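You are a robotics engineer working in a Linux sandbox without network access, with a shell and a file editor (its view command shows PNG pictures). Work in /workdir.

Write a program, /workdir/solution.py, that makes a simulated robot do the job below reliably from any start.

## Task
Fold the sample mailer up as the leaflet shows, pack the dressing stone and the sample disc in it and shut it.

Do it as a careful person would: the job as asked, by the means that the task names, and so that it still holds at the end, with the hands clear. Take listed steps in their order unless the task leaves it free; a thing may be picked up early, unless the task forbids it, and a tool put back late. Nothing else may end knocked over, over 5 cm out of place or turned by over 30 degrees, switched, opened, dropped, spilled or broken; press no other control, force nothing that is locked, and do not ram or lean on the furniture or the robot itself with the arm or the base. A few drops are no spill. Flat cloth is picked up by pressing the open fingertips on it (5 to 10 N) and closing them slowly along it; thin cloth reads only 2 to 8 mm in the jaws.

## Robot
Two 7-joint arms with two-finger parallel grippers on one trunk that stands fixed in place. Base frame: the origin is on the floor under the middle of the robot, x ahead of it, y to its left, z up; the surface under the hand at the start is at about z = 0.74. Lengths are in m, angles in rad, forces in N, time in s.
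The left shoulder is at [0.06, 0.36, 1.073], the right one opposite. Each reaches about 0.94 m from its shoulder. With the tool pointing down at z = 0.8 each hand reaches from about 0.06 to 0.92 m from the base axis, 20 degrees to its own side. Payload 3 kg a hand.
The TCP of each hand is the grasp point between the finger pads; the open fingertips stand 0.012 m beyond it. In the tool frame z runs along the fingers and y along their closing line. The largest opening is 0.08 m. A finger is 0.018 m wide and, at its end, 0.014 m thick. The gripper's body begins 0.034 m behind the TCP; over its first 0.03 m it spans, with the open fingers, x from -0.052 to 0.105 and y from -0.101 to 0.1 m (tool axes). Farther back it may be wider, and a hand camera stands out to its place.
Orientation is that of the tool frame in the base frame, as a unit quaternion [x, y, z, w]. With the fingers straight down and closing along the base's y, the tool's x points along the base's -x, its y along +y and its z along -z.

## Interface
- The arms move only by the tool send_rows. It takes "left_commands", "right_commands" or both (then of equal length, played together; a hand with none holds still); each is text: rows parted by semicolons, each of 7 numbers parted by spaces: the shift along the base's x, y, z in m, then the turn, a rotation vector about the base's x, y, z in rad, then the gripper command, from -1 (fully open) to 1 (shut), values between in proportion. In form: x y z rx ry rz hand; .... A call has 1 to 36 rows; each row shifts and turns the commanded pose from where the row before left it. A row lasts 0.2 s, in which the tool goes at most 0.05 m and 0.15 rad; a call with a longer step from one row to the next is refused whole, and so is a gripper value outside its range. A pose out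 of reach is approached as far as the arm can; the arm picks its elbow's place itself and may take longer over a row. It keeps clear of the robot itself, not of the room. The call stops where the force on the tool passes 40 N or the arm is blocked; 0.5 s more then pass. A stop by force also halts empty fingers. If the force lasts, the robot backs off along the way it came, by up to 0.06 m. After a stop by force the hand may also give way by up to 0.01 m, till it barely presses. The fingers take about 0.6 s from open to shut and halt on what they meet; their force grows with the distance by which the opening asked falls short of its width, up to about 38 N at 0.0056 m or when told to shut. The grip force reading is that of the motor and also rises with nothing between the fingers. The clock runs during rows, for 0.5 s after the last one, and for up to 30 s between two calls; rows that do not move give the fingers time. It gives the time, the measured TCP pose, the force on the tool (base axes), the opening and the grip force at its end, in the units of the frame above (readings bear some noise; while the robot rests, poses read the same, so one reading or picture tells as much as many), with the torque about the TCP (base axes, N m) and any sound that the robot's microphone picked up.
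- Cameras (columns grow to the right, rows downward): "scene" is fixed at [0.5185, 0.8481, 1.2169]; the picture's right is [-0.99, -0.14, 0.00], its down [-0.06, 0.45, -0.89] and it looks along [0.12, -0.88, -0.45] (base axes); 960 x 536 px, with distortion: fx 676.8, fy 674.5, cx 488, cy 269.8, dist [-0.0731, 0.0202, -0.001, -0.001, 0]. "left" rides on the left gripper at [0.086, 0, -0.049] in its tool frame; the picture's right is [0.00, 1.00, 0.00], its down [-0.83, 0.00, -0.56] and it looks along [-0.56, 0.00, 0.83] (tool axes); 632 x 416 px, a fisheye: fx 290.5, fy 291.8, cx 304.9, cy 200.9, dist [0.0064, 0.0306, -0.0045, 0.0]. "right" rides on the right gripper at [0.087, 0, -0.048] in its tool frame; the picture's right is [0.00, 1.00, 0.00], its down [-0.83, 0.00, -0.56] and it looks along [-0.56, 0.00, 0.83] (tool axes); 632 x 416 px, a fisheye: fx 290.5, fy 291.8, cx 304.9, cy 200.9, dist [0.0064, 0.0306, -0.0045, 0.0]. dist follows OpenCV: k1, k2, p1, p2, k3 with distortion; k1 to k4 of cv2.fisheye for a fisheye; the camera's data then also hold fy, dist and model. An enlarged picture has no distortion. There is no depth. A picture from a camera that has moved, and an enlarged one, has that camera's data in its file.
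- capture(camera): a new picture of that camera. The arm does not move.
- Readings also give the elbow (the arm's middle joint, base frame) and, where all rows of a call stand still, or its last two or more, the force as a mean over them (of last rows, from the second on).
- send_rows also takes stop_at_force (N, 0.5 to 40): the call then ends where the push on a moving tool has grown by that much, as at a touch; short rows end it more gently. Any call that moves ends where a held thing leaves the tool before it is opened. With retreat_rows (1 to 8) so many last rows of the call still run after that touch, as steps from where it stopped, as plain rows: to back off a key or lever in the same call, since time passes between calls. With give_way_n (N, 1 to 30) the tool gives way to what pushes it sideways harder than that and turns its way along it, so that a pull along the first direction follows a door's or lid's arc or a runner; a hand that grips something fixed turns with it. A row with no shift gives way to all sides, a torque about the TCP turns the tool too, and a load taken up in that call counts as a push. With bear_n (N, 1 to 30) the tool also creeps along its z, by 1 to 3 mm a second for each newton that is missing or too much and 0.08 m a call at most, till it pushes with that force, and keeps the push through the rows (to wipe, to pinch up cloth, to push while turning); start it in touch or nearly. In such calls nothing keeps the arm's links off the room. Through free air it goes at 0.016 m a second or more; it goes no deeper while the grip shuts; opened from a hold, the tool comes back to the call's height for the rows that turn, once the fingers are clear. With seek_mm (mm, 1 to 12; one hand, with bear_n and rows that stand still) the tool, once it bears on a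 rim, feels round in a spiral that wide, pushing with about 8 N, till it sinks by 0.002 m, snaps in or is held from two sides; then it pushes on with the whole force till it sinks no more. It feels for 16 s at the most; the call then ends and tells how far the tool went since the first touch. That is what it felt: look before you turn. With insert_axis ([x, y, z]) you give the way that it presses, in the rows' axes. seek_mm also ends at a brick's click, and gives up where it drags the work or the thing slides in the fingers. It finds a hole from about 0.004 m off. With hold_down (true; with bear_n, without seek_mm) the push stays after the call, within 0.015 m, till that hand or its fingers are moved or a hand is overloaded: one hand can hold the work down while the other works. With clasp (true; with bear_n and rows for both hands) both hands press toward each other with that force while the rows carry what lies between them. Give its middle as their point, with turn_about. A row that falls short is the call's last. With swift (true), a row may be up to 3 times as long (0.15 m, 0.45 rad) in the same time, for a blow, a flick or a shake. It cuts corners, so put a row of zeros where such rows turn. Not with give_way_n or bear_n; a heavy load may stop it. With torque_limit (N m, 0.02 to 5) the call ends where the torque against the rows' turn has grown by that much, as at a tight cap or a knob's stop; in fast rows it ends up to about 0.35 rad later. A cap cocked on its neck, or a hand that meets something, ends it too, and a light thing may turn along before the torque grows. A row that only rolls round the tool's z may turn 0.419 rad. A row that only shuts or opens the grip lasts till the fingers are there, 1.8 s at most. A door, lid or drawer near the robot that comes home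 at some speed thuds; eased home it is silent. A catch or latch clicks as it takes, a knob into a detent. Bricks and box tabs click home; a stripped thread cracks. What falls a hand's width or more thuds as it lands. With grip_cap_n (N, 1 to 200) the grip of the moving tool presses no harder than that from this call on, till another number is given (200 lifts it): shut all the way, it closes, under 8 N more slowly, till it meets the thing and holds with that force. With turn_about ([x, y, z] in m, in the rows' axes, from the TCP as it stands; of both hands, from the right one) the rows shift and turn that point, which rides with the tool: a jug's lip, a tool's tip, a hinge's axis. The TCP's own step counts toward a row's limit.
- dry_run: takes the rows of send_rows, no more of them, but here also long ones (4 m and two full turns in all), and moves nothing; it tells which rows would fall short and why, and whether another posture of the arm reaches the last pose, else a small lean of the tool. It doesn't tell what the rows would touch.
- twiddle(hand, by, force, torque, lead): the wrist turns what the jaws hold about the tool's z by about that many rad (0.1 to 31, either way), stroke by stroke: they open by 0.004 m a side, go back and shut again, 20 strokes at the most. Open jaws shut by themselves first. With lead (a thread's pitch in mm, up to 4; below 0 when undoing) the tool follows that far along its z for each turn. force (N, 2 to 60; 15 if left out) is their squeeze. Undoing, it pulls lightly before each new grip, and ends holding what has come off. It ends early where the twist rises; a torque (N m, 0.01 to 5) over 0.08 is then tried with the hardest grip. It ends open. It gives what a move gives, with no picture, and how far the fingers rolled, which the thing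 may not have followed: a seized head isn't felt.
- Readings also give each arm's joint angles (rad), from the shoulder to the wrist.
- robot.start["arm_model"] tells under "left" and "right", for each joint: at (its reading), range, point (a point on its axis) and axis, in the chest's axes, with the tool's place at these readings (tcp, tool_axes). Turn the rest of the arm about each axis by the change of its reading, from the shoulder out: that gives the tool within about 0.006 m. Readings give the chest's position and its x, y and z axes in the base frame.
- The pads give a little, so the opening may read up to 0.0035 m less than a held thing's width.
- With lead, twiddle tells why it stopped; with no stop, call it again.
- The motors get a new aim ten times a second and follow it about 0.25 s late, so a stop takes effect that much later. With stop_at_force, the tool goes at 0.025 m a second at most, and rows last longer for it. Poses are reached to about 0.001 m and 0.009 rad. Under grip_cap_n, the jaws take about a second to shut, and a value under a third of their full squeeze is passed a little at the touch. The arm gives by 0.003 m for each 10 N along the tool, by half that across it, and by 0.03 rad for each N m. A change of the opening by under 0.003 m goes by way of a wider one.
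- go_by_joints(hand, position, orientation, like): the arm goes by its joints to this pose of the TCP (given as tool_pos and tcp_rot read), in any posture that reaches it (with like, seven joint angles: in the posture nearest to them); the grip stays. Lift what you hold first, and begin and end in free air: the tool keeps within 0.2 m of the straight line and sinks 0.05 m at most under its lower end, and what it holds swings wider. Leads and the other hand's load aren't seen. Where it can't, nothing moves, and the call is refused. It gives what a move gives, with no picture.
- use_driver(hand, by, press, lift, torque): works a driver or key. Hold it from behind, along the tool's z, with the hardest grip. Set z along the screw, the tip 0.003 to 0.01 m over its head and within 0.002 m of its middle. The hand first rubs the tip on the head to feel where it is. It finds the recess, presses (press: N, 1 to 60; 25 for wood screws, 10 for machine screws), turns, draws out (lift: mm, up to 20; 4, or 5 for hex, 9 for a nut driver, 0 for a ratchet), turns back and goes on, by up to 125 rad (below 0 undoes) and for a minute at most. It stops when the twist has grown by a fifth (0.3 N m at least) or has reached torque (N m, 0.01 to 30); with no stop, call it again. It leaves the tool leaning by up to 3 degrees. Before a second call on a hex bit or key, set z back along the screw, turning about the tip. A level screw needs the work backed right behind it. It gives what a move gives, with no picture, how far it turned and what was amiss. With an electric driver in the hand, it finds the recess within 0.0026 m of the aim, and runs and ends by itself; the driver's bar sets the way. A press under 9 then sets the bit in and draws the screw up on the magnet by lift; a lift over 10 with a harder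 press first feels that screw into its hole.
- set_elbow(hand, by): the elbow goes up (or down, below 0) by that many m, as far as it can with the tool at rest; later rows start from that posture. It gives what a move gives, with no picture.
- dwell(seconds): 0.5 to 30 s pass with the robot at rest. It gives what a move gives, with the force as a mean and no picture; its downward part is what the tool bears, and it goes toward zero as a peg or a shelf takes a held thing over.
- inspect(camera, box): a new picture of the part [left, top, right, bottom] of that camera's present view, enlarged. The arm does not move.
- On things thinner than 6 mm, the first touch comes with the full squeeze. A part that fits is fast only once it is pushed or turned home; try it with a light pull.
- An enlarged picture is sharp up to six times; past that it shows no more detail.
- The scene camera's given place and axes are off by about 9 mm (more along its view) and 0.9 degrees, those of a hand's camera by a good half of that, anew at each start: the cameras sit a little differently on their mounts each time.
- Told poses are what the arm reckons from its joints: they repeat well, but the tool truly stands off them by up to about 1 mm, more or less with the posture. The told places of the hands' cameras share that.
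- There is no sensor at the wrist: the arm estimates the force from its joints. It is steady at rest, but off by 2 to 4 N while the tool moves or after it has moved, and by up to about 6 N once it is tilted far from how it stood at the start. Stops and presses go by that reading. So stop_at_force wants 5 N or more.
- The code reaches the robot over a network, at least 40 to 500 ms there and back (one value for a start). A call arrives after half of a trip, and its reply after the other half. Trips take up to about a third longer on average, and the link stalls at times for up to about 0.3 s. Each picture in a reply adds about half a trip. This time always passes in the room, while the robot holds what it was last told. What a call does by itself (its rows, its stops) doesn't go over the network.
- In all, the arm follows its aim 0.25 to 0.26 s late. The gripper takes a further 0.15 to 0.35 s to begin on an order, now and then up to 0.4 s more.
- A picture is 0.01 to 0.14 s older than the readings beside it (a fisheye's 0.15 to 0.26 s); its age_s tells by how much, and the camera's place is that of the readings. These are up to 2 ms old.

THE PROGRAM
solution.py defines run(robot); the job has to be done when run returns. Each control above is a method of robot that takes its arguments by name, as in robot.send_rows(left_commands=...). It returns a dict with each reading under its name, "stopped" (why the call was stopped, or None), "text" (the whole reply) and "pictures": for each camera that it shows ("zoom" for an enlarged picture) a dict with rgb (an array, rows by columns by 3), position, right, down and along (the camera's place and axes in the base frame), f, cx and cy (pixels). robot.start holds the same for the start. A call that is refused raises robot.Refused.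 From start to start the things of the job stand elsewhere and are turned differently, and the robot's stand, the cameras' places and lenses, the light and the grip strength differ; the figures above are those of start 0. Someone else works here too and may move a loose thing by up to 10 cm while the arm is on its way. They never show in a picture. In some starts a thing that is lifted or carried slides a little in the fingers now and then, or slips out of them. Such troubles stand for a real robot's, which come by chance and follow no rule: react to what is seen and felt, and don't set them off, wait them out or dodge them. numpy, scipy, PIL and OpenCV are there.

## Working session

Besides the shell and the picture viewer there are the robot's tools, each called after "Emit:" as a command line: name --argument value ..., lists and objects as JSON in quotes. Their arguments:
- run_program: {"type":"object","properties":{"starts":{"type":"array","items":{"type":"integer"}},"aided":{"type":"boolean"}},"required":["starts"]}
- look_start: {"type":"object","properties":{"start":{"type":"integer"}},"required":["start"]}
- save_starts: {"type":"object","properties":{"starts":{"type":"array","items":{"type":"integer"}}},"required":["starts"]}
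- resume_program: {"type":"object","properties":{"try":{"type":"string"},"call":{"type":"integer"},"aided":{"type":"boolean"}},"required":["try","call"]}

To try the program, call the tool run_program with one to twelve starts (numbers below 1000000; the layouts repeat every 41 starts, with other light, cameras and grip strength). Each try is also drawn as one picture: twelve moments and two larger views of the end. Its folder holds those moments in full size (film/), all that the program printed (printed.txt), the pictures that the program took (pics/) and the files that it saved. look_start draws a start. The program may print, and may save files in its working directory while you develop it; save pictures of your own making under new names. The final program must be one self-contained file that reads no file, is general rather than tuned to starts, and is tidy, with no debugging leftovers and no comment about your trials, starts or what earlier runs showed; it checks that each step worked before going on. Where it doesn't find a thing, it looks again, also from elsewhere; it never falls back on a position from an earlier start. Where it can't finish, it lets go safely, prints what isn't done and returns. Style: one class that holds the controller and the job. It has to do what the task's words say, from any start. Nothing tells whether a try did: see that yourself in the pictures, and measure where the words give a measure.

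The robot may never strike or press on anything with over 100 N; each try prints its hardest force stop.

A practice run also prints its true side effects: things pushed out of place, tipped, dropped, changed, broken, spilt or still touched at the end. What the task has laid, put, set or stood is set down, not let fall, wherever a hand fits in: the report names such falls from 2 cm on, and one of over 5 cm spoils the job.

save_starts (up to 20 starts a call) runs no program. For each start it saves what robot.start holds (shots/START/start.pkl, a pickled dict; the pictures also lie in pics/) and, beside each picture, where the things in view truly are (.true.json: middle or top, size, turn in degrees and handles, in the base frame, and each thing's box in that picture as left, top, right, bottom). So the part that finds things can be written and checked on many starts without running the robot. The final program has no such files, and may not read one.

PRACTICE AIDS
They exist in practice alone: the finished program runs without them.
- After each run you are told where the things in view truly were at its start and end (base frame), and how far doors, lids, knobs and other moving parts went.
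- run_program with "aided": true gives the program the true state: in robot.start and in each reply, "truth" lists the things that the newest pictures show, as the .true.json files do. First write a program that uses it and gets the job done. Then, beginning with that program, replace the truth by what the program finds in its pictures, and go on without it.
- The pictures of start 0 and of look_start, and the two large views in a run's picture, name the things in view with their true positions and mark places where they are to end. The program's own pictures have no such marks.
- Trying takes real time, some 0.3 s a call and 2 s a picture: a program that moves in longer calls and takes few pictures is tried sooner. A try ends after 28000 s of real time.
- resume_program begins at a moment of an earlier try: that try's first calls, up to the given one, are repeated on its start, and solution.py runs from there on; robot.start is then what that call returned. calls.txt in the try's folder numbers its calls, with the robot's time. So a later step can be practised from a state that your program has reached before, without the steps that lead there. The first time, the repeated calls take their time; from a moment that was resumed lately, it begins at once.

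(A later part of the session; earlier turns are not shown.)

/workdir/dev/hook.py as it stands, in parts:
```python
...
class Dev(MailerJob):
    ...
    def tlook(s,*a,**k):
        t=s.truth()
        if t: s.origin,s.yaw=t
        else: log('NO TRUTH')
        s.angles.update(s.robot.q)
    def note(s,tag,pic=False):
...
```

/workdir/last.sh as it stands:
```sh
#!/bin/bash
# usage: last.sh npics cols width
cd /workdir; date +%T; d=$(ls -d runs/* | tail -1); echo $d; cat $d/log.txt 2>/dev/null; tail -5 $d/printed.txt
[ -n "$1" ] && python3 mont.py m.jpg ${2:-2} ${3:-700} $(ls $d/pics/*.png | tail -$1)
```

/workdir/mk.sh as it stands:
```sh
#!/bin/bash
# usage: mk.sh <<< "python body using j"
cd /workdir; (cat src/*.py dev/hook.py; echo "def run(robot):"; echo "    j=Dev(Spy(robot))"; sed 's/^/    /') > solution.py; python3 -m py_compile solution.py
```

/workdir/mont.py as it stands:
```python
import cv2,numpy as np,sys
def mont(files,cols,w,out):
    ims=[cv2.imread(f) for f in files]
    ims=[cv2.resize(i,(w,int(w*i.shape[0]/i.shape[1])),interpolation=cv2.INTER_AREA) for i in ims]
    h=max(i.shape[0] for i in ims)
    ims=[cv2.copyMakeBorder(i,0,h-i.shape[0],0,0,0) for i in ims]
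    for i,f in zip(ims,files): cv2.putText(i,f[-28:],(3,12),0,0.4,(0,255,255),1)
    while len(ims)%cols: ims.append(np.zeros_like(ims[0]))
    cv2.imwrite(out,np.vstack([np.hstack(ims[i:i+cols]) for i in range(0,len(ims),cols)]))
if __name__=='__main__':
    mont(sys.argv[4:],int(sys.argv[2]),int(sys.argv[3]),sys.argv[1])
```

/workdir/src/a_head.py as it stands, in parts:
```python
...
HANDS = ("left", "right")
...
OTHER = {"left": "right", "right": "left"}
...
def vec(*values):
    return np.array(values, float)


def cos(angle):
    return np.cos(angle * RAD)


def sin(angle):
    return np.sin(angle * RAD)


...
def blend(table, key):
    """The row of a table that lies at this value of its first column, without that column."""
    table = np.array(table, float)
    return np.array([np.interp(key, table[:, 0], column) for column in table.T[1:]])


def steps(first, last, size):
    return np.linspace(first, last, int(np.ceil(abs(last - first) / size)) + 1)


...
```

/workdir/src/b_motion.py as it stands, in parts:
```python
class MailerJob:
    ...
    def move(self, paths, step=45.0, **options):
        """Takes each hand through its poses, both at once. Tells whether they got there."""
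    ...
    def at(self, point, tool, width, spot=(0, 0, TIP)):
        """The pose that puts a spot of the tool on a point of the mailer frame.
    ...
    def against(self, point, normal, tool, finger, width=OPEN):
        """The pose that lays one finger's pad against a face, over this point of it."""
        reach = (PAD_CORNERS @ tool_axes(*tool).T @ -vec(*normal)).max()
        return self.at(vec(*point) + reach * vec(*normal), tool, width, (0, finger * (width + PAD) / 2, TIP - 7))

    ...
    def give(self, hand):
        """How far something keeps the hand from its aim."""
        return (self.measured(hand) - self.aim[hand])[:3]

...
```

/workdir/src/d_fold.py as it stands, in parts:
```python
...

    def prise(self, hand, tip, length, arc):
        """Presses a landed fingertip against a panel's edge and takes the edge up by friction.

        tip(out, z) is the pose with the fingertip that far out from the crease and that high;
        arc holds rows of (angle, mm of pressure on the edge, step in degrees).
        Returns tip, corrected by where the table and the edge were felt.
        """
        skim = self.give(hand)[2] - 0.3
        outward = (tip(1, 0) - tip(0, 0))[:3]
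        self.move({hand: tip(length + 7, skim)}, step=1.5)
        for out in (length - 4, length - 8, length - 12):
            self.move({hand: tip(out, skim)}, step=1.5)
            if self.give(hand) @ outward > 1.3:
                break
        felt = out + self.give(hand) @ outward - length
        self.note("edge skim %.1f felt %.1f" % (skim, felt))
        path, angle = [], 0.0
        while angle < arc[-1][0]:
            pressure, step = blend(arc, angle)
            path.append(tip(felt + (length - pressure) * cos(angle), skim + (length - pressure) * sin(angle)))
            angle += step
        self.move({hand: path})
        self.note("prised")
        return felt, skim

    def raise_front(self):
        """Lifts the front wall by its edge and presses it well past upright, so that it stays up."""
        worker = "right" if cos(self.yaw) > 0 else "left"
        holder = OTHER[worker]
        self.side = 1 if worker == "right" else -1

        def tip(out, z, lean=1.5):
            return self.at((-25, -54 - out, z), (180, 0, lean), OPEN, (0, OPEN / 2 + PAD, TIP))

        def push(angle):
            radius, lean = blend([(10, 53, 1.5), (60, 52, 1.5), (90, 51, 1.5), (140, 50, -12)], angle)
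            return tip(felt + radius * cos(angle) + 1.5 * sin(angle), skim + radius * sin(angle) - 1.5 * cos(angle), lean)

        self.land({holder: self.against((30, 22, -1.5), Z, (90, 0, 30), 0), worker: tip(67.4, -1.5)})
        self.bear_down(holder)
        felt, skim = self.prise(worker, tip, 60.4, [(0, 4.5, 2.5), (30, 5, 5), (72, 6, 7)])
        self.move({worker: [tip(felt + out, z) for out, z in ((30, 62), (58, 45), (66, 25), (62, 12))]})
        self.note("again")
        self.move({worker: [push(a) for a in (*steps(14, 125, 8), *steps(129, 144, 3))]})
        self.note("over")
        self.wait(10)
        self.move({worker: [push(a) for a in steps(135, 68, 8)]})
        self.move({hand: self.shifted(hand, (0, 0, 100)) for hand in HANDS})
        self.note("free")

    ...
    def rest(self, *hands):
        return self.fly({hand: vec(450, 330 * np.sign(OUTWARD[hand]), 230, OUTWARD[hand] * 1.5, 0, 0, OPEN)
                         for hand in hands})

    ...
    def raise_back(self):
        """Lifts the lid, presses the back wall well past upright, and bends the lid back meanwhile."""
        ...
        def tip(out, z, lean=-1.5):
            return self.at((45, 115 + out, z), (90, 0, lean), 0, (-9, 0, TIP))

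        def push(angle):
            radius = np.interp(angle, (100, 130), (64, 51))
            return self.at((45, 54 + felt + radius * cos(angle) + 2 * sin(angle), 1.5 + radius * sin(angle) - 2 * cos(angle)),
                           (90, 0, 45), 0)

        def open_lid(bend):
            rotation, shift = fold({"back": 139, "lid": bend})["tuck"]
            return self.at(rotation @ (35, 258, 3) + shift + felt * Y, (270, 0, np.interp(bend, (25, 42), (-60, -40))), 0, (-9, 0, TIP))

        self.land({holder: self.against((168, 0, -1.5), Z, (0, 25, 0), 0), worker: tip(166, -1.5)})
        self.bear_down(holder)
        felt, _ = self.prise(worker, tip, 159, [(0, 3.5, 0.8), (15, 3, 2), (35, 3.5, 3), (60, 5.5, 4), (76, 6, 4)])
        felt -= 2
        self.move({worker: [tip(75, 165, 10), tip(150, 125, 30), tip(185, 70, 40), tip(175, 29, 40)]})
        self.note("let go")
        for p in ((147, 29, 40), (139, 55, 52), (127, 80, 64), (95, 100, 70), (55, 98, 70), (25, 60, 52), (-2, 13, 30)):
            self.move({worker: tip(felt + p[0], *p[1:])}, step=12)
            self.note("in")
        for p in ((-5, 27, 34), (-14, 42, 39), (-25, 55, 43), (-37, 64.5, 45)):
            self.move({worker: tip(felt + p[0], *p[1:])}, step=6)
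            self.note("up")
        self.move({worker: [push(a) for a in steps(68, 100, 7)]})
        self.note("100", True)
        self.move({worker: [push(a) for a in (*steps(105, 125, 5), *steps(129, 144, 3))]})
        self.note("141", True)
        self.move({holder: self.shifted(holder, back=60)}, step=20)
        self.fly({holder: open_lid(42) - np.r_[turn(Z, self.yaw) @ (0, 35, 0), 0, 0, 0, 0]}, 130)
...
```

Emit:
resume_program --try "026_start16" --call 15 --aided true

```text
start 16: the program ran to its end; ended at 131 s after 43 calls; force stops 0; side effects: none; picture: runs/027_start16/film.png
truly, at the start (base frame, m): sample mailer middle [0.529, 0.054, 0.741], turned -108.0 degrees; dressing stone middle [0.575, -0.263, 0.748], turned 28.0 degrees; sample mailer inside top [0.533, 0.053, 0.743], turned -108.0 degrees; sample disc middle [0.755, 0.285, 0.748], turned 93.0 degrees; sample mailer right inner wall middle [0.471, -0.128, 0.741], turned to 0.0 degrees (shut 90.0, open 0.0); sample mailer right wall top middle [0.481, -0.096, 0.741], turned to 0.0 degrees (shut 90.0, open 0.0); sample mailer left front ear middle [0.485, 0.188, 0.741], turned to -0.0 degrees (shut 90.0, open 0.0); sample mailer right outer wall middle [0.492, -0.064, 0.741], turned to -0.0 degrees (shut 90.0, open 0.0); sample mailer right back ear middle [0.574, -0.079, 0.741], turned to 0.0 degrees (shut 90.0, open 0.0); sample mailer left wall top middle [0.577, 0.205, 0.741], turned to 0.0 degrees (shut 90.0, open 0.0); sample mailer left inner wall middle [0.588, 0.236, 0.741], turned to 0.0 degrees (shut 90.0, open 0.0); sample mailer left outer wall middle [0.567, 0.172, 0.741], turned to -0.0 degrees (shut 90.0, open 0.0); sample mailer right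 front ear middle [0.416, -0.029, 0.741], turned to -0.0 degrees (shut 90.0, open 0.0); sample mailer right lid wing middle [0.658, -0.096, 0.741], turned to 0.0 degrees (shut 90.0, open 0.0); sample mailer front wall middle [0.449, 0.08, 0.741], turned to 0.0 degrees (shut 90.0, open 0.0); sample mailer left back ear middle [0.643, 0.137, 0.741], turned to 0.0 degrees (shut 90.0, open 0.0)
truly, at the end (base frame, m): sample mailer middle [0.572, -0.136, 0.742], turned -166.0 degrees; dressing stone middle [0.46, -0.45, 0.748], turned 45.0 degrees; sample mailer inside top [0.573, -0.14, 0.743], turned -166.0 degrees; sample disc middle [0.46, 0.45, 0.748], turned 48.0 degrees; sample mailer back wall middle [0.593, -0.218, 0.742], turned to -0.6 degrees (shut 90.0, open 0.0); sample mailer lid middle [0.613, -0.298, 0.749], turned to 8.2 degrees (shut 90.0, open 0.0); sample mailer right back ear middle [0.483, -0.244, 0.742], turned to 1.3 degrees (shut 90.0, open 0.0); sample mailer right lid wing middle [0.512, -0.324, 0.749], turned to 0.1 degrees (shut 90.0, open 0.0); sample mailer tuck flap middle [0.627, -0.354, 0.782], turned to 68.1 degrees (shut 90.0, open 0.0); sample mailer right outer wall middle [0.452, -0.166, 0.742], turned to -0.1 degrees (shut 90.0, open 0.0); sample mailer right wall top middle [0.419, -0.174, 0.742], turned to 0.4 degrees (shut 90.0, open 0.0); sample mailer left lid wing middle [0.715, -0.273, 0.749], turned to 0.0 degrees (shut 90.0, open 0.0); sample mailer left back ear middle [0.703, -0.189, 0.742], turned to 0.2 degrees (shut 90.0, open 0.0); sample mailer right inner wall middle [0.387, -0.182, 0.742], turned to 0.5 degrees (shut 90.0, open 0.0); sample mailer front wall middle [0.552, -0.054, 0.742], turned to 0.1 degrees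 (shut 90.0, open 0.0); sample mailer left outer wall middle [0.693, -0.106, 0.742], turned to -0.1 degrees (shut 90.0, open 0.0)
truly, parts that move: sample mailer right inner wall turns from 90 (shut) to 0 (open) degrees: 0 at the start, 0 to 1.3 on the way, 0.5 at the end; sample mailer right wall top turns from 90 (shut) to 0 (open) degrees: 0 at the start, -0.6 to 0.7 on the way, 0.4 at the end; sample mailer left front ear turns from 90 (shut) to 0 (open) degrees: -0 at the start, -0 to 0.7 on the way, 0.5 at the end; sample mailer right outer wall turns from 90 (shut) to 0 (open) degrees: -0 at the start, -1.9 to 0.2 on the way, -0.1 at the end; sample mailer right back ear turns from 90 (shut) to 0 (open) degrees: 0 at the start, 0 to 1.4 on the way, 1.3 at the end; sample mailer left wall top turns from 90 (shut) to 0 (open) degrees: 0 at the start, 0 to 0.1 on the way, 0.1 at the end; sample mailer left inner wall turns from 90 (shut) to 0 (open) degrees: 0 at the start, 0 to 0 on the way, 0 at the end; sample mailer left outer wall turns from 90 (shut) to 0 (open) degrees: -0 at the start, -0.1 to 0.7 on the way, -0.1 at the end
```

```bash
cd /workdir && ./last.sh 4 2 600
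```

```text
16:39:21
runs/027_start16
#6 edge skim 1.2 felt -1.4 t=45  d=[-1.1  1.3] 0.4 tilt0 |l e=[ 0.4 -2.6  1.2] F=[ 1 -8  2] lw=78.9 |r e=[-1.2  1.1  6.6] F=[ 2  5 11]
#7 prised t=48  d=[-1.2  3.1] 0.9 tilt0 |r e=[-2.   1.9  6.6] F=[ 1  5 10]
#8 again t=50  d=[-1.3  3. ] 0.9 tilt0 |r e=[-2.   1.8  6.6] F=[ 1  4 10]
#9 over t=54  d=[-1.3  3. ] 0.8 tilt0 |r e=[-2.   1.7  6.6] F=[0 4 9]
#12 free t=69  d=[-1.2  3. ] 0.9 tilt0
#12 F t=69  d=[0. 0.] 0.0 tilt0
#17 edge skim 1.4 felt -0.4 t=78  d=[ 0.3 -1. ] 0.4 tilt0 |l e=[0.5 1.1 6.3] F=[ 2 -3 17] |r e=[-0.3  3.6  0.7] F=[-1 11  0]
#18 prised t=85 lid=7 d=[ 0.4 -2.4] 0.8 tilt0 |l e=[0.6 0.9 6.3] F=[ 2 -2 16]
#19 let go t=87 lid=7 d=[ 0.4 -2.1] 0.7 tilt0 |l e=[0.6 1.  6.3] F=[ 0 -2 17]
#20 in t=89 lid=7 d=[ 0.3 -2.2] 0.7 tilt0 |l e=[0.5 1.  6.3] F=[ 1 -3 18] |r e=[0.5 2.  0.9] F=[ 2  7 -2]
#21 in t=90 lid=14 d=[ 0.3 -3.4] 1.0 tilt0 |l e=[0.6 0.8 6.3] F=[ 1 -4 17] |r e=[-0.8  5.   1.2] F=[-1 11 -1]
#22 in t=91 lid=22 tuck=6 d=[ 0.7 -5.8] 1.5 tilt0 |l e=[ 0.8 -0.2  6.5] F=[ 3 -6 19] |r e=[-2.1  8.3  3.1] F=[-2 15  2]
#23 in t=92 lid=11 tuck=21 d=[ 1.4 -7.7] 2.0 tilt0 |l e=[0.9 0.2 6.5] F=[ 3 -6 19]
#24 in t=94 lid=11 tuck=21 d=[ 1.4 -7.7] 2.0 tilt0 |l e=[0.9 0.2 6.5] F=[ 3 -6 18]
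#25 in t=95 lid=9 tuck=30 d=[ 1.3 -7.8] 2.1 tilt0 |l e=[0.8 0.2 6.5] F=[ 1 -4 17] |r e=[-0.7  2.5  1.1] F=[ 0  7 -1]
#26 in t=97 back=-2 lid=2 tuck=79 Ro=-2 d=[ 1.3 -8.8] 2.4 tilt0 |l e=[0.7 0.4 6.5] F=[ 2 -4 17] |r e=[-1.4  2.9  4.7] F=[2 7 7]
#27 up t=98 back=-2 lid=2 tuck=82 Ro=-2 d=[ 1.3 -8.8] 2.4 tilt0 |l e=[0.7 0.4 6.5] F=[ 2 -6 18]
#28 up t=99 back=-2 lid=4 tuck=90 Ro=-2 d=[ 1.3 -8.9] 2.4 tilt0 |l e=[0.7 0.4 6.5] F=[ 3 -5 18] |r e=[-0.   0.8  1.8] F=[ 1  6 -1]
#29 up t=100 lid=8 tuck=98 d=[ 1.3 -9. ] 2.4 tilt0 |l e=[0.6 0.4 6.5] F=[ 2 -4 18] |r e=[-0.3  2.8  1.2] F=[2 7 0]
#30 up t=101 lid=12 tuck=124 d=[  1.2 -10.1] 2.8 tilt0 |l e=[0.6 0.4 6.5] F=[ 3 -4 18] |r e=[-0.9  3.6  1.7] F=[0 9 0]
#31 100 t=103 lid=8 tuck=76 d=[ 1.3 -9.6] 2.7 tilt0 |l e=[0.6 0.4 6.3] F=[ 1 -4 17]
#34 141 t=106 lid=8 tuck~73 d=[ 1.1 -9.2] 2.5 tilt0 |l e=[0.5 0.5 6.3] F=[ 1 -4 18]
#37 front of tuck t=113 lid=8 tuck~73 d=[ 1.9 -8.8] 2.4 tilt0
#38 lid back t=118 lid=8 tuck~73 d=[ 1.9 -8.8] 2.4 tilt0
#42 free t=131 lid=8 tuck=69 d=[ 20.2 125.6] 10.3 tilt0
```

View /workdir/m.jpg

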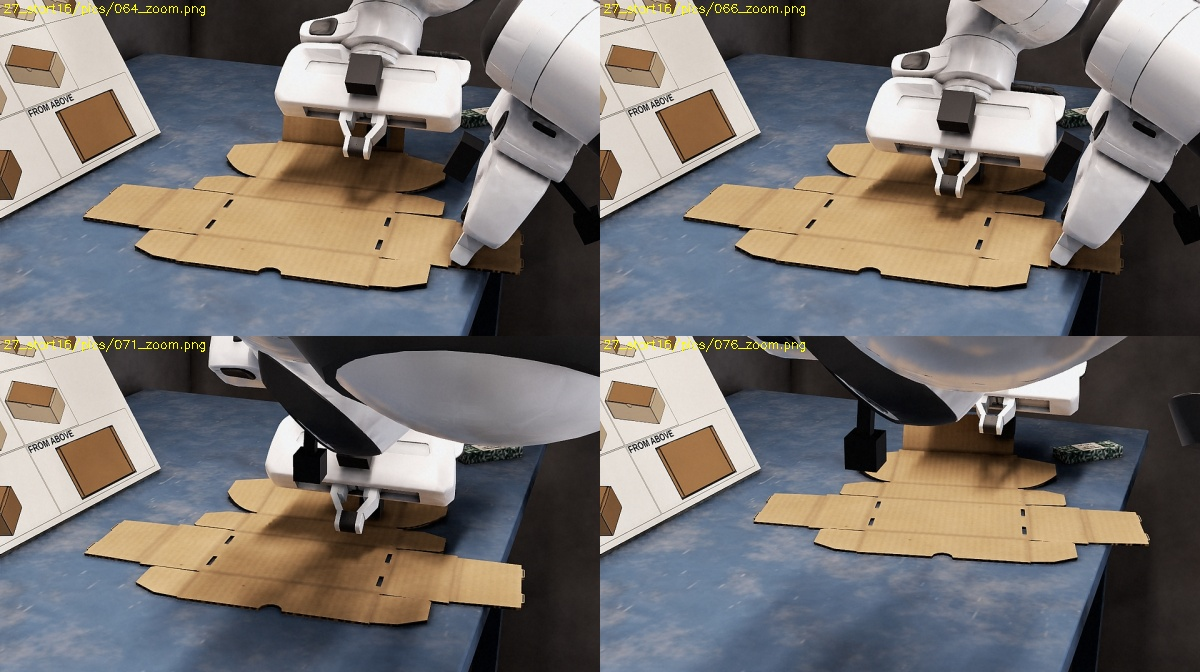

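```bash
cd /workdir && python3 - <<'E'
p='src/b_motion.py'; s=open(p).read()
s=s.replace("sag=6.5","sag=8.0")
open(p,'w').write(s)
p='src/d_fold.py'; s=open(p).read()
i=s.index("    def prise(self"); k=s.index("    def raise_front")
s=s[:i]+'''    def prise(self, hand, tip, length):
        """Takes a panel's edge a little off the table by friction, so that a fingertip fits under it.

        tip(out, z) is the pose with the landed fingertip that far out from the crease and that high.
        Returns how much farther out than expected the edge was felt, and the table's height.
        """
        table = self.give(hand)[2] - 1.5
        outward = (tip(1, 0) - tip(0, 0))[:3]
        self.move({hand: tip(length + 7, table + 1.2)}, step=1.5)
        for out in (length - 3, length - 7, length - 11):
            self.move({hand: tip(out, table + 1.2)}, step=1.5)
            if self.give(hand) @ outward > 1.3:
                break
        edge = out + self.give(hand) @ outward
        self.note("edge table %.1f felt %.1f" % (table, edge - length))
        stroke = [(-2, 0), (-2, -1.2), (-2, -2.4), (-3, -2.4), (-4.5, -1.5), (-4.5, 0), (-4.5, 2), (-4.5, 5), (-5, 8), (-5.5, 12),
                  (-3, 12), (0, 12), (3, 12), (3, 7), (3, 3)]
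        self.move({hand: [tip(edge + out, table + z) for out, z in stroke[:4]]})
        self.note("seated")
        self.move({hand: [tip(edge + out, table + z) for out, z in stroke[4:10]]})
        self.note("up")
        self.move({hand: [tip(edge + out, table + z) for out, z in stroke[10:]]})
        self.note("prised")
        return edge - length, table

'''+s[k:]
s=s.replace('''            radius, lean = blend([(10, 53, 1.5), (60, 52, 1.5), (90, 51, 1.5), (140, 50, -12)], angle)
            return tip(felt + radius * cos(angle) + 1.5 * sin(angle), skim + radius * sin(angle) - 1.5 * cos(angle), lean)''',
'''            radius, lean = blend([(0, 55, 1.5), (20, 52, 1.5), (90, 51, 1.5), (140, 50, -12)], angle)
            return tip(felt - 1 + radius * cos(angle) + 1.5 * sin(angle), table + 2.5 + radius * sin(angle), lean)''')
i=s.index("        felt, skim = self.prise(worker"); k=s.index('        self.note("over")')
s=s[:i]+'''        felt, table = self.prise(worker, tip, 60.4)
        self.move({worker: push(0)}, step=2)
        self.move({worker: [push(a) for a in steps(0, 40, 4)]})
        self.note("40")
        self.move({worker: [push(a) for a in (*steps(45, 125, 8), *steps(129, 144, 3))]})
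'''+s[k:]
i=s.index("        felt, _ = self.prise(worker"); k=s.index('        for p in ((-5, 27, 34)')
s=s[:i]+'''        felt, table = self.prise(worker, tip, 159)
        self.move({worker: tip(felt + 156, table + 3)}, step=2)
        arc = [(1, 156, -1.5), (15, 153.5, -1.5), (30, 151, 5), (45, 148, 35), (60, 146, 52)]
        for part in (steps(2, 15, 1.5), steps(17, 30, 2), steps(32, 45, 2.5), steps(48, 60, 3)):
            self.move({worker: [tip(felt + r * cos(a), table + r * sin(a), lean) for a in part for r, lean in [blend(arc, a)]]})
            self.note("lift")
        felt -= 2
        for p in ((25, 80, 52), (-2, 13, 30)):
            self.move({worker: tip(felt + p[0], *p[1:])}, step=12)
            self.note("in")
'''+s[k:]
open(p,'w').write(s)
E
./mk.sh <<'E'
j.robot.capture(camera='scene'); j.tlook(); j.raise_front(); j.tlook(); j.note('F'); j.raise_back()
E
```

```text
(no output)
```

Emit:
resume_program --try "026_start16" --call 15 --aided true

```text
start 16: the program ran to its end; ended at 136 s after 49 calls; force stops 1, the hardest at 40 N; side effects: none; picture: runs/028_start16/film.png
truly, at the start (base frame, m): sample mailer middle [0.529, 0.054, 0.741], turned -108.0 degrees; dressing stone middle [0.575, -0.263, 0.748], turned 28.0 degrees; sample mailer inside top [0.533, 0.053, 0.743], turned -108.0 degrees; sample disc middle [0.755, 0.285, 0.748], turned 93.0 degrees; sample mailer right inner wall middle [0.471, -0.128, 0.741], turned to 0.0 degrees (shut 90.0, open 0.0); sample mailer right wall top middle [0.481, -0.096, 0.741], turned to 0.0 degrees (shut 90.0, open 0.0); sample mailer left front ear middle [0.485, 0.188, 0.741], turned to -0.0 degrees (shut 90.0, open 0.0); sample mailer right outer wall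 middle [0.492, -0.064, 0.741], turned to -0.0 degrees (shut 90.0, open 0.0); sample mailer right back ear middle [0.574, -0.079, 0.741], turned to 0.0 degrees (shut 90.0, open 0.0); sample mailer left wall top middle [0.577, 0.205, 0.741], turned to 0.0 degrees (shut 90.0, open 0.0); sample mailer left inner wall middle [0.588, 0.236, 0.741], turned to 0.0 degrees (shut 90.0, open 0.0); sample mailer left outer wall middle [0.567, 0.172, 0.741], turned to -0.0 degrees (shut 90.0, open 0.0); sample mailer right front ear middle [0.416, -0.029, 0.741], turned to -0.0 degrees (shut 90.0, open 0.0); sample mailer right lid wing middle [0.658, -0.096, 0.741], turned to 0.0 degrees (shut 90.0, open 0.0); sample mailer front wall middle [0.449, 0.08, 0.741], turned to 0.0 degrees (shut 90.0, open 0.0); sample mailer left back ear middle [0.643, 0.137, 0.741], turned to 0.0 degrees (shut 90.0, open 0.0)
truly, at the end (base frame, m): sample mailer middle [0.589, -0.027, 0.742], turned -174.0 degrees; dressing stone middle [0.46, -0.45, 0.748], turned 45.0 degrees; sample mailer inside top [0.589, -0.031, 0.743], turned -174.0 degrees; sample disc middle [0.46, 0.45, 0.748], turned 48.0 degrees; sample mailer tuck flap middle [0.616, -0.272, 0.742], turned to -0.3 degrees (shut 90.0, open 0.0); sample mailer lid middle [0.607, -0.193, 0.742], turned to 0.1 degrees (shut 90.0, open 0.0); sample mailer right lid wing middle [0.503, -0.205, 0.742], turned to 0.1 degrees (shut 90.0, open 0.0); sample mailer back wall middle [0.598, -0.111, 0.742], turned to 0.0 degrees (shut 90.0, open 0.0); sample mailer left lid wing middle [0.711, -0.182, 0.742], turned to 0.2 degrees (shut 90.0, open 0.0); sample mailer right back ear middle [0.485, -0.122, 0.742], turned to 0.1 degrees (shut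 90.0, open 0.0); sample mailer front wall middle [0.579, 0.057, 0.745], turned to 6.9 degrees (shut 90.0, open 0.0); sample mailer left back ear middle [0.711, -0.097, 0.742], turned to 0.1 degrees (shut 90.0, open 0.0); sample mailer right front ear middle [0.466, 0.043, 0.745], turned to 0.1 degrees (shut 90.0, open 0.0); sample mailer right outer wall middle [0.465, -0.04, 0.742], turned to 0.0 degrees (shut 90.0, open 0.0); sample mailer left front ear middle [0.692, 0.068, 0.745], turned to 0.5 degrees (shut 90.0, open 0.0); sample mailer right wall top middle [0.432, -0.044, 0.742], turned to -0.5 degrees (shut 90.0, open 0.0)
truly, parts that move: sample mailer right inner wall turns from 90 (shut) to 0 (open) degrees: 0 at the start, 0 to 0.8 on the way, 0.5 at the end; sample mailer right wall top turns from 90 (shut) to 0 (open) degrees: 0 at the start, -0.7 to 0 on the way, -0.5 at the end; sample mailer left front ear turns from 90 (shut) to 0 (open) degrees: -0 at the start, -0 to 0.5 on the way, 0.5 at the end; sample mailer right outer wall turns from 90 (shut) to 0 (open) degrees: -0 at the start, -0.1 to 0.5 on the way, 0 at the end; sample mailer right back ear turns from 90 (shut) to 0 (open) degrees: 0 at the start, 0 to 0.1 on the way, 0.1 at the end; sample mailer left wall top turns from 90 (shut) to 0 (open) degrees: 0 at the start, 0 to 0.1 on the way, 0.1 at the end; sample mailer left inner wall turns from 90 (shut) to 0 (open) degrees: 0 at the start, 0 to 0 on the way, 0 at the end; sample mailer left outer wall turns from 90 (shut) to 0 (open) degrees: -0 at the start, -0 to 0.7 on the way, 0.2 at the end
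```

```bash
cd /workdir && ./last.sh 4 2 600
```

```text
16:42:14
runs/028_start16
TEXT #6 ['stopped in row 7 (right hand): the force on the tool passed its limit at 40 N (the readings are from after the stop); the commanded pose is now the measured one']
#8 edge table -0.1 felt -9.6 t=47  d=[-2.9 10.2] 0.8 tilt0
#9 seated t=49  d=[-3.2 11.4] 1.1 tilt0 |l e=[-0.5 -1.9  2.4] F=[ 5 -6  8]
#10 up t=50 front=4 d=[-3.6 14. ] 1.3 tilt1
#11 prised t=52  d=[-3.7 13.7] 1.2 tilt0
#13 40 t=56 front=21 back=4 d=[-5.4 19.6] 2.2 tilt4 |l e=[ 0.1 -3.9 -0.9] F=[ 3 -7 -1] lw=78.9 |r e=[-0.9  2.2  2.7] F=[2 6 5]
#14 over t=60 front=7 d=[-5.6 23.1] 3.0 tilt0
#17 free t=75 front=7 d=[-5.8 23. ] 3.0 tilt0
#17 F t=75 front=7 d=[0. 0.] 0.0 tilt0
#22 edge table 0.2 felt 0.0 t=84 front=7 d=[-0.6 -0.1] 0.0 tilt0 |l e=[-0.4 -0.1  7.8] F=[ 1 -2 21] |r e=[-0.9  3.  -0.5] F=[-1  8 -2]
#23 seated t=86 front=7 d=[-0.6 -0.1] 0.0 tilt0 |l e=[-0.4 -0.1  7.8] F=[ 1 -2 20] |r e=[-0.8  3.1  2.6] F=[1 9 5]
#24 up t=87 front=7 lid=2 d=[-0.5 -1.3] 0.4 tilt0 |l e=[-0.3 -0.4  7.8] F=[ 2 -4 21] |r e=[-1.9  4.4 -0. ] F=[-3 11 -1]
#25 prised t=89 front=7 d=[-0.4 -1. ] 0.2 tilt0 |l e=[-0.2 -0.4  7.8] F=[ 3 -4 22]
#27 lift t=93 front=7 back=3 lid=8 tuck=5 d=[-0.5 -2.6] 0.7 tilt0 |l e=[-0.4 -0.5  7.8] F=[ 2 -5 21] |r e=[-1.2  4.7  0.3] F=[-3 13  0]
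#28 lift t=95 front=7 d=[-0.5 -2.6] 0.7 tilt0 |l e=[-0.3 -0.5  7.8] F=[ 2 -4 22]
#29 lift t=97 front=7 d=[-0.5 -2.5] 0.6 tilt0 |l e=[-0.4 -0.5  7.8] F=[ 2 -5 22]
#30 lift t=98 front=7 d=[-0.5 -2.2] 0.5 tilt0 |l e=[-0.3 -0.4  7.8] F=[ 2 -5 22]
#31 in t=100 front=7 d=[-0.5 -2.1] 0.5 tilt0 |l e=[-0.3 -0.4  7.8] F=[ 2 -4 22]
#32 in t=102 front=7 d=[-0.5 -2. ] 0.5 tilt0 |l e=[-0.3 -0.3  7.8] F=[ 2 -2 20]
#33 up t=103 front=7 d=[-0.5 -2. ] 0.5 tilt0 |l e=[-0.3 -0.3  7.8] F=[ 1 -5 21]
#34 up t=104 front=7 d=[-0.5 -2. ] 0.5 tilt0 |l e=[-0.3 -0.3  7.8] F=[ 1 -5 22]
#35 up t=106 front=7 d=[-0.5 -1.9] 0.5 tilt0 |l e=[-0.3 -0.3  7.8] F=[ 1 -3 22]
#36 up t=107 front=7 d=[-0.5 -1.9] 0.5 tilt0 |l e=[-0.3 -0.3  7.8] F=[ 1 -3 21]
#37 100 t=108 front=7 d=[-0.5 -1.9] 0.5 tilt0 |l e=[-0.3 -0.2  7.8] F=[ 1 -3 22]
#40 141 t=111 front=7 d=[-0.5 -1.7] 0.5 tilt0 |l e=[-0.3 -0.2  7.8] F=[ 1 -2 21]
#43 front of tuck t=118 front=7 d=[ 0.9 -2.1] 0.3 tilt0
#44 lid back t=123 front=7 d=[ 0.9 -2.1] 0.3 tilt0
#48 free t=136 front=7 d=[ 0.8 -2. ] 0.3 tilt0
```

```bash
cd /workdir && python3 - <<'E'
p='src/d_fold.py'; s=open(p).read()
i=s.index("    def prise(self"); k=s.index("    def raise_front")
s=s[:i]+'''    def prise(self, hand, tip, length):
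        """Takes a panel's edge up by friction until it stays off the table, so that a fingertip fits under it.

        tip(out, z) is the pose with the landed fingertip that far out from the crease and that high.
        Returns how much farther out than expected the edge was felt, and the table's height.
        """
        table = self.give(hand)[2] - 1.5
        outward = (tip(1, 0) - tip(0, 0))[:3]

        def feel(z, outs):
            for out in outs:
                self.move({hand: tip(out, table + z)}, step=1.5)
                if self.give(hand) @ outward > 1.4:
                    return out + self.give(hand) @ outward

        edge = length + 3
        for _ in range(4):
            self.move({hand: [tip(edge + 4, table + z) for z in (3, 1.2)]}, step=3)
            edge = feel(1.2, edge - vec(6, 10, 14))
            self.note("edge table %.1f felt %.1f" % (table, edge - length))
            seat = [tip(edge + out, table + z) for out, z in ((-2, 0), (-2, -1.2), (-2, -2.4), (-3.5, -2), (-4.5, 0))]
            lift = [tip(edge - length + (length - 4.5) * cos(a), table + (length - 4.5) * sin(a))
                    for a in (1, 2.5, 5, *steps(8, 38, 450 / length))]
            self.move({hand: seat + lift})
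            self.note("up")
            self.move({hand: [tip(edge - length + (length + 6) * cos(a), table + 6 + length * sin(a)) for a in (33, 20, 8, 0)]})
            self.note("released")
            raised = feel(6, edge - 0.02 * length - vec(4.5, 8))
            self.note("probe %s" % raised)
            if raised:
                return raised - 0.98 * length, table

'''+s[k:]
s=s.replace('''        worker = "right" if cos(self.yaw) > 0 else "left"
        holder = OTHER[worker]
        self.side = 1 if worker == "right" else -1
''','''        worker = "right" if cos(self.yaw) > 0 else "left"
        holder = OTHER[worker]
        self.side = -1 if worker == "right" else 1
''')
s=s.replace("self.at((-25, -54 - out, z)","self.at((45, -54 - out, z)").replace("self.against((30, 22, -1.5), Z, (90, 0, 30), 0)","self.against((168, 0, -1.5), Z, (0, 25, 0), 0)")
s=s.replace('''[(0, 55, 1.5), (20, 52, 1.5), (90, 51, 1.5), (140, 50, -12)]''','''[(0, 55, 1.5), (30, 53, 1.5), (90, 51, 1.5), (140, 50, -12)]''')
s=s.replace('''        self.move({worker: push(0)}, step=2)
        self.move({worker: [push(a) for a in steps(0, 40, 4)]})''','''        self.move({worker: [push(a) for a in steps(6, 40, 6)]})''')
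s=s.replace('''        self.move({worker: tip(felt + 156, table + 3)}, step=2)
        arc = [(1, 156, -1.5), (15, 153.5, -1.5), (30, 151, 5), (45, 148, 35), (60, 146, 52)]
        for part in (steps(2, 15, 1.5), steps(17, 30, 2), steps(32, 45, 2.5), steps(48, 60, 3)):''','''        arc = [(3, 152, -1.5), (15, 152, -1.5), (30, 151, 8), (45, 148, 35), (60, 146, 52)]
        for part in (steps(4, 15, 3), steps(17, 30, 3), steps(32, 45, 3), steps(48, 60, 4)):''')
open(p,'w').write(s)
E
./mk.sh <<'E'
j.robot.capture(camera='scene'); j.tlook(); j.raise_front(); j.tlook(); j.note('F'); j.rest(*HANDS); j.raise_back()
E
```

```text
(no output)
```

Emit:
resume_program --try "026_start16" --call 15 --aided true

```text
start 16: the program ran to its end; ended at 144 s after 47 calls; force stops 1, the hardest at 40 N; side effects: none; picture: runs/029_start16/film.png
truly, at the start (base frame, m): sample mailer middle [0.529, 0.054, 0.741], turned -108.0 degrees; dressing stone middle [0.575, -0.263, 0.748], turned 28.0 degrees; sample mailer inside top [0.533, 0.053, 0.743], turned -108.0 degrees; sample disc middle [0.755, 0.285, 0.748], turned 93.0 degrees; sample mailer right inner wall middle [0.471, -0.128, 0.741], turned to 0.0 degrees (shut 90.0, open 0.0); sample mailer right wall top middle [0.481, -0.096, 0.741], turned to 0.0 degrees (shut 90.0, open 0.0); sample mailer left front ear middle [0.485, 0.188, 0.741], turned to -0.0 degrees (shut 90.0, open 0.0); sample mailer right outer wall middle [0.492, -0.064, 0.741], turned to -0.0 degrees (shut 90.0, open 0.0); sample mailer right back ear middle [0.574, -0.079, 0.741], turned to 0.0 degrees (shut 90.0, open 0.0); sample mailer left wall top middle [0.577, 0.205, 0.741], turned to 0.0 degrees (shut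 90.0, open 0.0); sample mailer left inner wall middle [0.588, 0.236, 0.741], turned to 0.0 degrees (shut 90.0, open 0.0); sample mailer left outer wall middle [0.567, 0.172, 0.741], turned to -0.0 degrees (shut 90.0, open 0.0); sample mailer right front ear middle [0.416, -0.029, 0.741], turned to -0.0 degrees (shut 90.0, open 0.0); sample mailer right lid wing middle [0.658, -0.096, 0.741], turned to 0.0 degrees (shut 90.0, open 0.0); sample mailer front wall middle [0.449, 0.08, 0.741], turned to 0.0 degrees (shut 90.0, open 0.0); sample mailer left back ear middle [0.643, 0.137, 0.741], turned to 0.0 degrees (shut 90.0, open 0.0)
truly, at the end (base frame, m): sample mailer middle [0.56, 0.166, 0.742], turned -163.0 degrees; dressing stone middle [0.46, -0.45, 0.748], turned 45.0 degrees; sample mailer tuck flap middle [0.626, -0.053, 0.807], turned to 0.2 degrees (shut 90.0, open 0.0); sample mailer front wall middle [0.543, 0.221, 0.772], turned to 83.1 degrees (shut 90.0, open 0.0); sample mailer lid middle [0.606, 0.012, 0.767], turned to 29.6 degrees (shut 90.0, open 0.0); sample mailer back wall middle [0.584, 0.085, 0.741], turned to 0.1 degrees (shut 90.0, open 0.0); sample mailer right lid wing middle [0.506, -0.018, 0.768], turned to 1.3 degrees (shut 90.0, open 0.0); sample mailer right front ear middle [0.434, 0.189, 0.771], turned to -0.9 degrees (shut 90.0, open 0.0); sample mailer right back ear middle [0.475, 0.054, 0.742], turned to 1.2 degrees (shut 90.0, open 0.0); sample mailer right outer wall middle [0.441, 0.13, 0.742], turned to 0.1 degrees (shut 90.0, open 0.0); sample mailer left lid wing middle [0.706, 0.042, 0.768], turned to 0.0 degrees (shut 90.0, open 0.0); sample mailer right wall top middle [0.409, 0.121, 0.742], turned to -0.1 degrees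 (shut 90.0, open 0.0); sample mailer left front ear middle [0.652, 0.254, 0.771], turned to -0.9 degrees (shut 90.0, open 0.0); sample mailer left back ear middle [0.693, 0.12, 0.742], turned to 0.2 degrees (shut 90.0, open 0.0); sample mailer left outer wall middle [0.678, 0.202, 0.742], turned to 0.0 degrees (shut 90.0, open 0.0); sample mailer right inner wall middle [0.377, 0.111, 0.742], turned to 0.1 degrees (shut 90.0, open 0.0)
truly, parts that move: sample mailer right inner wall turns from 90 (shut) to 0 (open) degrees: 0 at the start, 0 to 1.7 on the way, 0.1 at the end; sample mailer right wall top turns from 90 (shut) to 0 (open) degrees: 0 at the start, -0.7 to 1.4 on the way, -0.1 at the end; sample mailer left front ear turns from 90 (shut) to 0 (open) degrees: -0 at the start, -8.4 to 0.5 on the way, -0.9 at the end; sample mailer right outer wall turns from 90 (shut) to 0 (open) degrees: -0 at the start, -1.9 to 1.5 on the way, 0.1 at the end; sample mailer right back ear turns from 90 (shut) to 0 (open) degrees: 0 at the start, 0 to 1.3 on the way, 1.2 at the end; sample mailer left wall top turns from 90 (shut) to 0 (open) degrees: 0 at the start, 0 to 0.1 on the way, 0 at the end; sample mailer left inner wall turns from 90 (shut) to 0 (open) degrees: 0 at the start, -0.1 to 0 on the way, -0.1 at the end; sample mailer left outer wall turns from 90 (shut) to 0 (open) degrees: -0 at the start, -0 to 0.7 on the way, 0 at the end
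```

```bash
cd /workdir && ./last.sh 4 2 600
```

```text
16:46:30
runs/029_start16
#6 edge table 0.4 felt -1.0 t=48  d=[-0.3  1.6] -0.6 tilt0 |l e=[-0.5 -2.   0.5] F=[-1 -7  1] lw=78.9 |r e=[-0.8  0.   7.9] F=[ 2  5 21]
#7 up t=52 front=26 Ri=2 d=[0.4 8.8] -2.5 tilt3 |l e=[-1.5 -3.6  0.3] F=[-4 -9 -1] lw=78.5 |r e=[-0.9  1.2  7.9] F=[ 3  8 22]
#8 released t=53 front=7 d=[-0.1  7.7] -2.2 tilt0 |r e=[-1.   0.9  8. ] F=[ 3  7 22]
#10 probe 53.4798139854137 t=56 front=7 d=[-0.2  7.9] -2.3 tilt0 |l e=[ 0.1 -3.3  0.6] F=[ 1 -7  2] lw=78.9 |r e=[-1.   0.9  8. ] F=[ 2  6 22]
#11 40 t=58 front=40 d=[-0.1  9.9] -3.0 tilt0 |l e=[-0.4 -3.2  1.6] F=[-1 -9  2] lw=78.5 |r e=[-1.   1.1  8. ] F=[ 2  7 22]
#12 over t=62 front=139 Rfe=-4 Lfe=-4 d=[-0.1 10.6] -3.2 tilt0 |l e=[ 0.7 -0.2  3.8] F=[ 3 -5  8] |r e=[-1.   1.1  8. ] F=[ 1  8 22]
#15 free t=76 front=83 d=[0.1 8.9] -2.7 tilt0
#15 F t=76 front=83 d=[0. 0.] 0.0 tilt0
#21 edge table 0.3 felt 0.0 t=90 front=83 d=[-0.2 -0.6] 0.1 tilt0 |l e=[0.  0.6 7.9] F=[ 4  0 18] |r e=[-0.7  3.   0. ] F=[-1  9  0]
#22 up t=95 front=83 lid=32 tuck=10 d=[-0.1 -3.9] 0.9 tilt0 |l e=[-0.  -0.7  8.1] F=[ 3 -3 18] |r e=[-1.4  2.6  1.3] F=[-1 10  1]
#23 released t=96 front=83 lid=8 d=[-0.5 -3.2] 0.6 tilt0 |l e=[-0.2 -0.6  8. ] F=[ 3 -3 19]
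#24 probe 155.3257510580401 t=98 front=83 lid=8 d=[-0.6 -3.7] 0.7 tilt0 |l e=[-0.3 -0.6  8. ] F=[ 3 -3 19] |r e=[-0.7  4.   0.6] F=[ 0 11 -1]
#25 lift t=100 front=83 lid=18 d=[-0.5 -3.7] 0.7 tilt0 |l e=[-0.3 -0.6  8. ] F=[ 4 -3 19] |r e=[-0.6  1.7  0.2] F=[-1  7  0]
#26 lift t=102 front=83 back=5 lid=25 tuck=3 d=[-0.7 -3.7] 0.8 tilt0 |l e=[-0.3 -0.6  8.1] F=[ 3 -2 19] |r e=[-0.6  0.7  0.5] F=[-1  6 -2]
#27 lift t=104 front=83 back=11 lid=30 tuck=4 d=[-0.7 -3.7] 0.8 tilt0 |l e=[-0.4 -0.6  8.1] F=[ 3 -4 19] |r e=[-0.2  0.   0.8] F=[ 1  5 -3]
#28 lift t=105 front=83 back=14 lid=41 tuck=3 d=[-0.8 -4.1] 0.9 tilt0 |l e=[-0.4 -0.6  8.1] F=[ 4 -3 21] |r e=[0.2 0.1 0.7] F=[ 1  4 -3]
TEXT #29 ['stopped in row 6 (right hand): the force on the tool passed its limit at 40 N (the readings are from after the stop); the commanded pose is now the measured one']
#29 in t=107 front=83 back=4 lid=52 tuck=2 d=[  1.  -30.8] 3.7 tilt0
#30 in t=109 front=82 lid=36 tuck=10 d=[  7.5 -92.8] 8.6 tilt0
#31 up t=110 front=82 back=3 lid=37 tuck=3 Ro=-2 d=[  6.1 -88.7] 7.9 tilt1
#32 up t=112 front=82 back=3 lid=40 tuck=2 d=[  6.5 -91. ] 8.5 tilt0
#33 up t=113 front=82 back=4 lid=43 tuck=2 d=[  7.  -93.4] 9.3 tilt0
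#34 up t=114 front=82 back=6 lid=46 tuck=2 d=[  7.8 -96.7] 10.1 tilt0
#35 100 t=116 front=82 back=6 lid=47 tuck=-2 d=[  29.9 -140.4] 19.2 tilt5
#38 141 t=119 front=82 back=2 lid=35 d=[  44.2 -193.1] 21.5 tilt1
#41 front of tuck t=126 front=82 back=2 lid=35 d=[  44.1 -197.9] 21.4 tilt1 |r e=[ 0.9  0.3 -0.3] F=[ 1  3 -4]
#42 lid back t=131 front=83 back=2 lid=36 d=[  23.  -179.2] 16.7 tilt3
#46 free t=143 front=83 lid=30 d=[  22.8 -181.2] 16.6 tilt0
```

```bash
cd /workdir && python3 - <<'E'
p='src/d_fold.py'; s=open(p).read()
s=s.replace("(45, 148, 35), (60, 146, 52)]","(45, 148, 35), (60, 144, 50), (92, 115, 50)]").replace("steps(48, 60, 4)):","steps(48, 92, 6)):")
s=s.replace("for p in ((25, 80, 52), (-2, 13, 30)):","for p in ((-4, 56, 50), (-3, 30, 40), (-2, 14, 30)):")
open(p,'w').write(s)
E
./mk.sh <<'E'
j.robot.capture(camera='scene'); j.tlook();  j.raise_back()
E
grep -n "" runs/029_start16/calls.txt | sed -n '28,36p' | cut -c1-120
```

```text
28:28 72.7 s dwell
29:29 75.4 s send_rows
30:30 76.5 s send_rows
31:31 80.7 s send_rows
32:32 83.4 s send_rows
33:33 85.8 s send_rows
34:34 86.9 s send_rows
35:35 88.1 s send_rows
36:36 90.0 s send_rows
```

Emit:
resume_program --try "029_start16" --call 31 --aided true

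```text
start 16: the program ran to its end; ended at 143 s after 33 calls; force stops 0; side effects: none; picture: runs/030_start16/film.png
truly, at the start (base frame, m): sample mailer middle [0.529, 0.054, 0.741], turned -108.0 degrees; dressing stone middle [0.575, -0.263, 0.748], turned 28.0 degrees; sample mailer inside top [0.533, 0.053, 0.743], turned -108.0 degrees; sample disc middle [0.755, 0.285, 0.748], turned 93.0 degrees; sample mailer right inner wall middle [0.471, -0.128, 0.741], turned to 0.0 degrees (shut 90.0, open 0.0); sample mailer right wall top middle [0.481, -0.096, 0.741], turned to 0.0 degrees (shut 90.0, open 0.0); sample mailer left front ear middle [0.485, 0.188, 0.741], turned to -0.0 degrees (shut 90.0, open 0.0); sample mailer right outer wall middle [0.492, -0.064, 0.741], turned to -0.0 degrees (shut 90.0, open 0.0); sample mailer right back ear middle [0.574, -0.079, 0.741], turned to 0.0 degrees (shut 90.0, open 0.0); sample mailer left wall top middle [0.577, 0.205, 0.741], turned to 0.0 degrees (shut 90.0, open 0.0); sample mailer left inner wall middle [0.588, 0.236, 0.741], turned to 0.0 degrees (shut 90.0, open 0.0); sample mailer left outer wall middle [0.567, 0.172, 0.741], turned to -0.0 degrees (shut 90.0, open 0.0); sample mailer right front ear middle [0.416, -0.029, 0.741], turned to -0.0 degrees (shut 90.0, open 0.0); sample mailer right lid wing middle [0.658, -0.096, 0.741], turned to 0.0 degrees (shut 90.0, open 0.0); sample mailer front wall middle [0.449, 0.08, 0.741], turned to 0.0 degrees (shut 90.0, open 0.0); sample mailer left back ear middle [0.643, 0.137, 0.741], turned to 0.0 degrees (shut 90.0, open 0.0)
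truly, at the end (base frame, m): sample mailer middle [0.587, 0.016, 0.741], turned 177.0 degrees; dressing stone middle [0.46, -0.45, 0.748], turned 45.0 degrees; sample mailer tuck flap middle [0.581, -0.097, 0.924], turned to -1.4 degrees (shut 90.0, open 0.0); sample mailer lid middle [0.582, -0.068, 0.85], turned to -8.9 degrees (shut 90.0, open 0.0); sample mailer right lid wing middle [0.478, -0.063, 0.851], turned to 0.2 degrees (shut 90.0, open 0.0); sample mailer front wall middle [0.59, 0.082, 0.77], turned to 68.2 degrees (shut 90.0, open 0.0); sample mailer right front ear middle [0.476, 0.087, 0.768], turned to -0.9 degrees (shut 90.0, open 0.0); sample mailer back wall middle [0.583, -0.044, 0.772], turned to 78.3 degrees (shut 90.0, open 0.0); sample mailer left lid wing middle [0.686, -0.074, 0.851], turned to 0.0 degrees (shut 90.0, open 0.0); sample mailer right back ear middle [0.47, -0.038, 0.77], turned to -1.0 degrees (shut 90.0, open 0.0); sample mailer left front ear middle [0.703, 0.076, 0.768], turned to -0.9 degrees (shut 90.0, open 0.0); sample mailer right outer wall middle [0.463, 0.023, 0.742], turned to 0.0 degrees (shut 90.0, open 0.0); sample mailer left back ear middle [0.697, -0.05, 0.77], turned to -1.0 degrees (shut 90.0, open 0.0); sample mailer right wall top middle [0.429, 0.025, 0.742], turned to -0.4 degrees (shut 90.0, open 0.0); sample mailer right inner wall middle [0.396, 0.026, 0.742], turned to 0.5 degrees (shut 90.0, open 0.0); sample mailer left outer wall middle [0.71, 0.01, 0.742], turned to 0.0 degrees (shut 90.0, open 0.0)
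truly, parts that move: sample mailer right inner wall turns from 90 (shut) to 0 (open) degrees: 0 at the start, 0 to 1.7 on the way, 0.5 at the end; sample mailer right wall top turns from 90 (shut) to 0 (open) degrees: 0 at the start, -0.7 to 1.4 on the way, -0.4 at the end; sample mailer left front ear turns from 90 (shut) to 0 (open) degrees: -0 at the start, -8.4 to 0.5 on the way, -0.9 at the end; sample mailer right outer wall turns from 90 (shut) to 0 (open) degrees: -0 at the start, -0.8 to 0.5 on the way, 0 at the end; sample mailer right back ear turns from 90 (shut) to 0 (open) degrees: 0 at the start, -4.8 to 0.4 on the way, -1 at the end; sample mailer left wall top turns from 90 (shut) to 0 (open) degrees: 0 at the start, 0 to 0.1 on the way, -0 at the end; sample mailer left inner wall turns from 90 (shut) to 0 (open) degrees: 0 at the start, -0.1 to 0 on the way, -0.1 at the end; sample mailer left outer wall turns from 90 (shut) to 0 (open) degrees: -0 at the start, -0 to 0.7 on the way, 0 at the end
```

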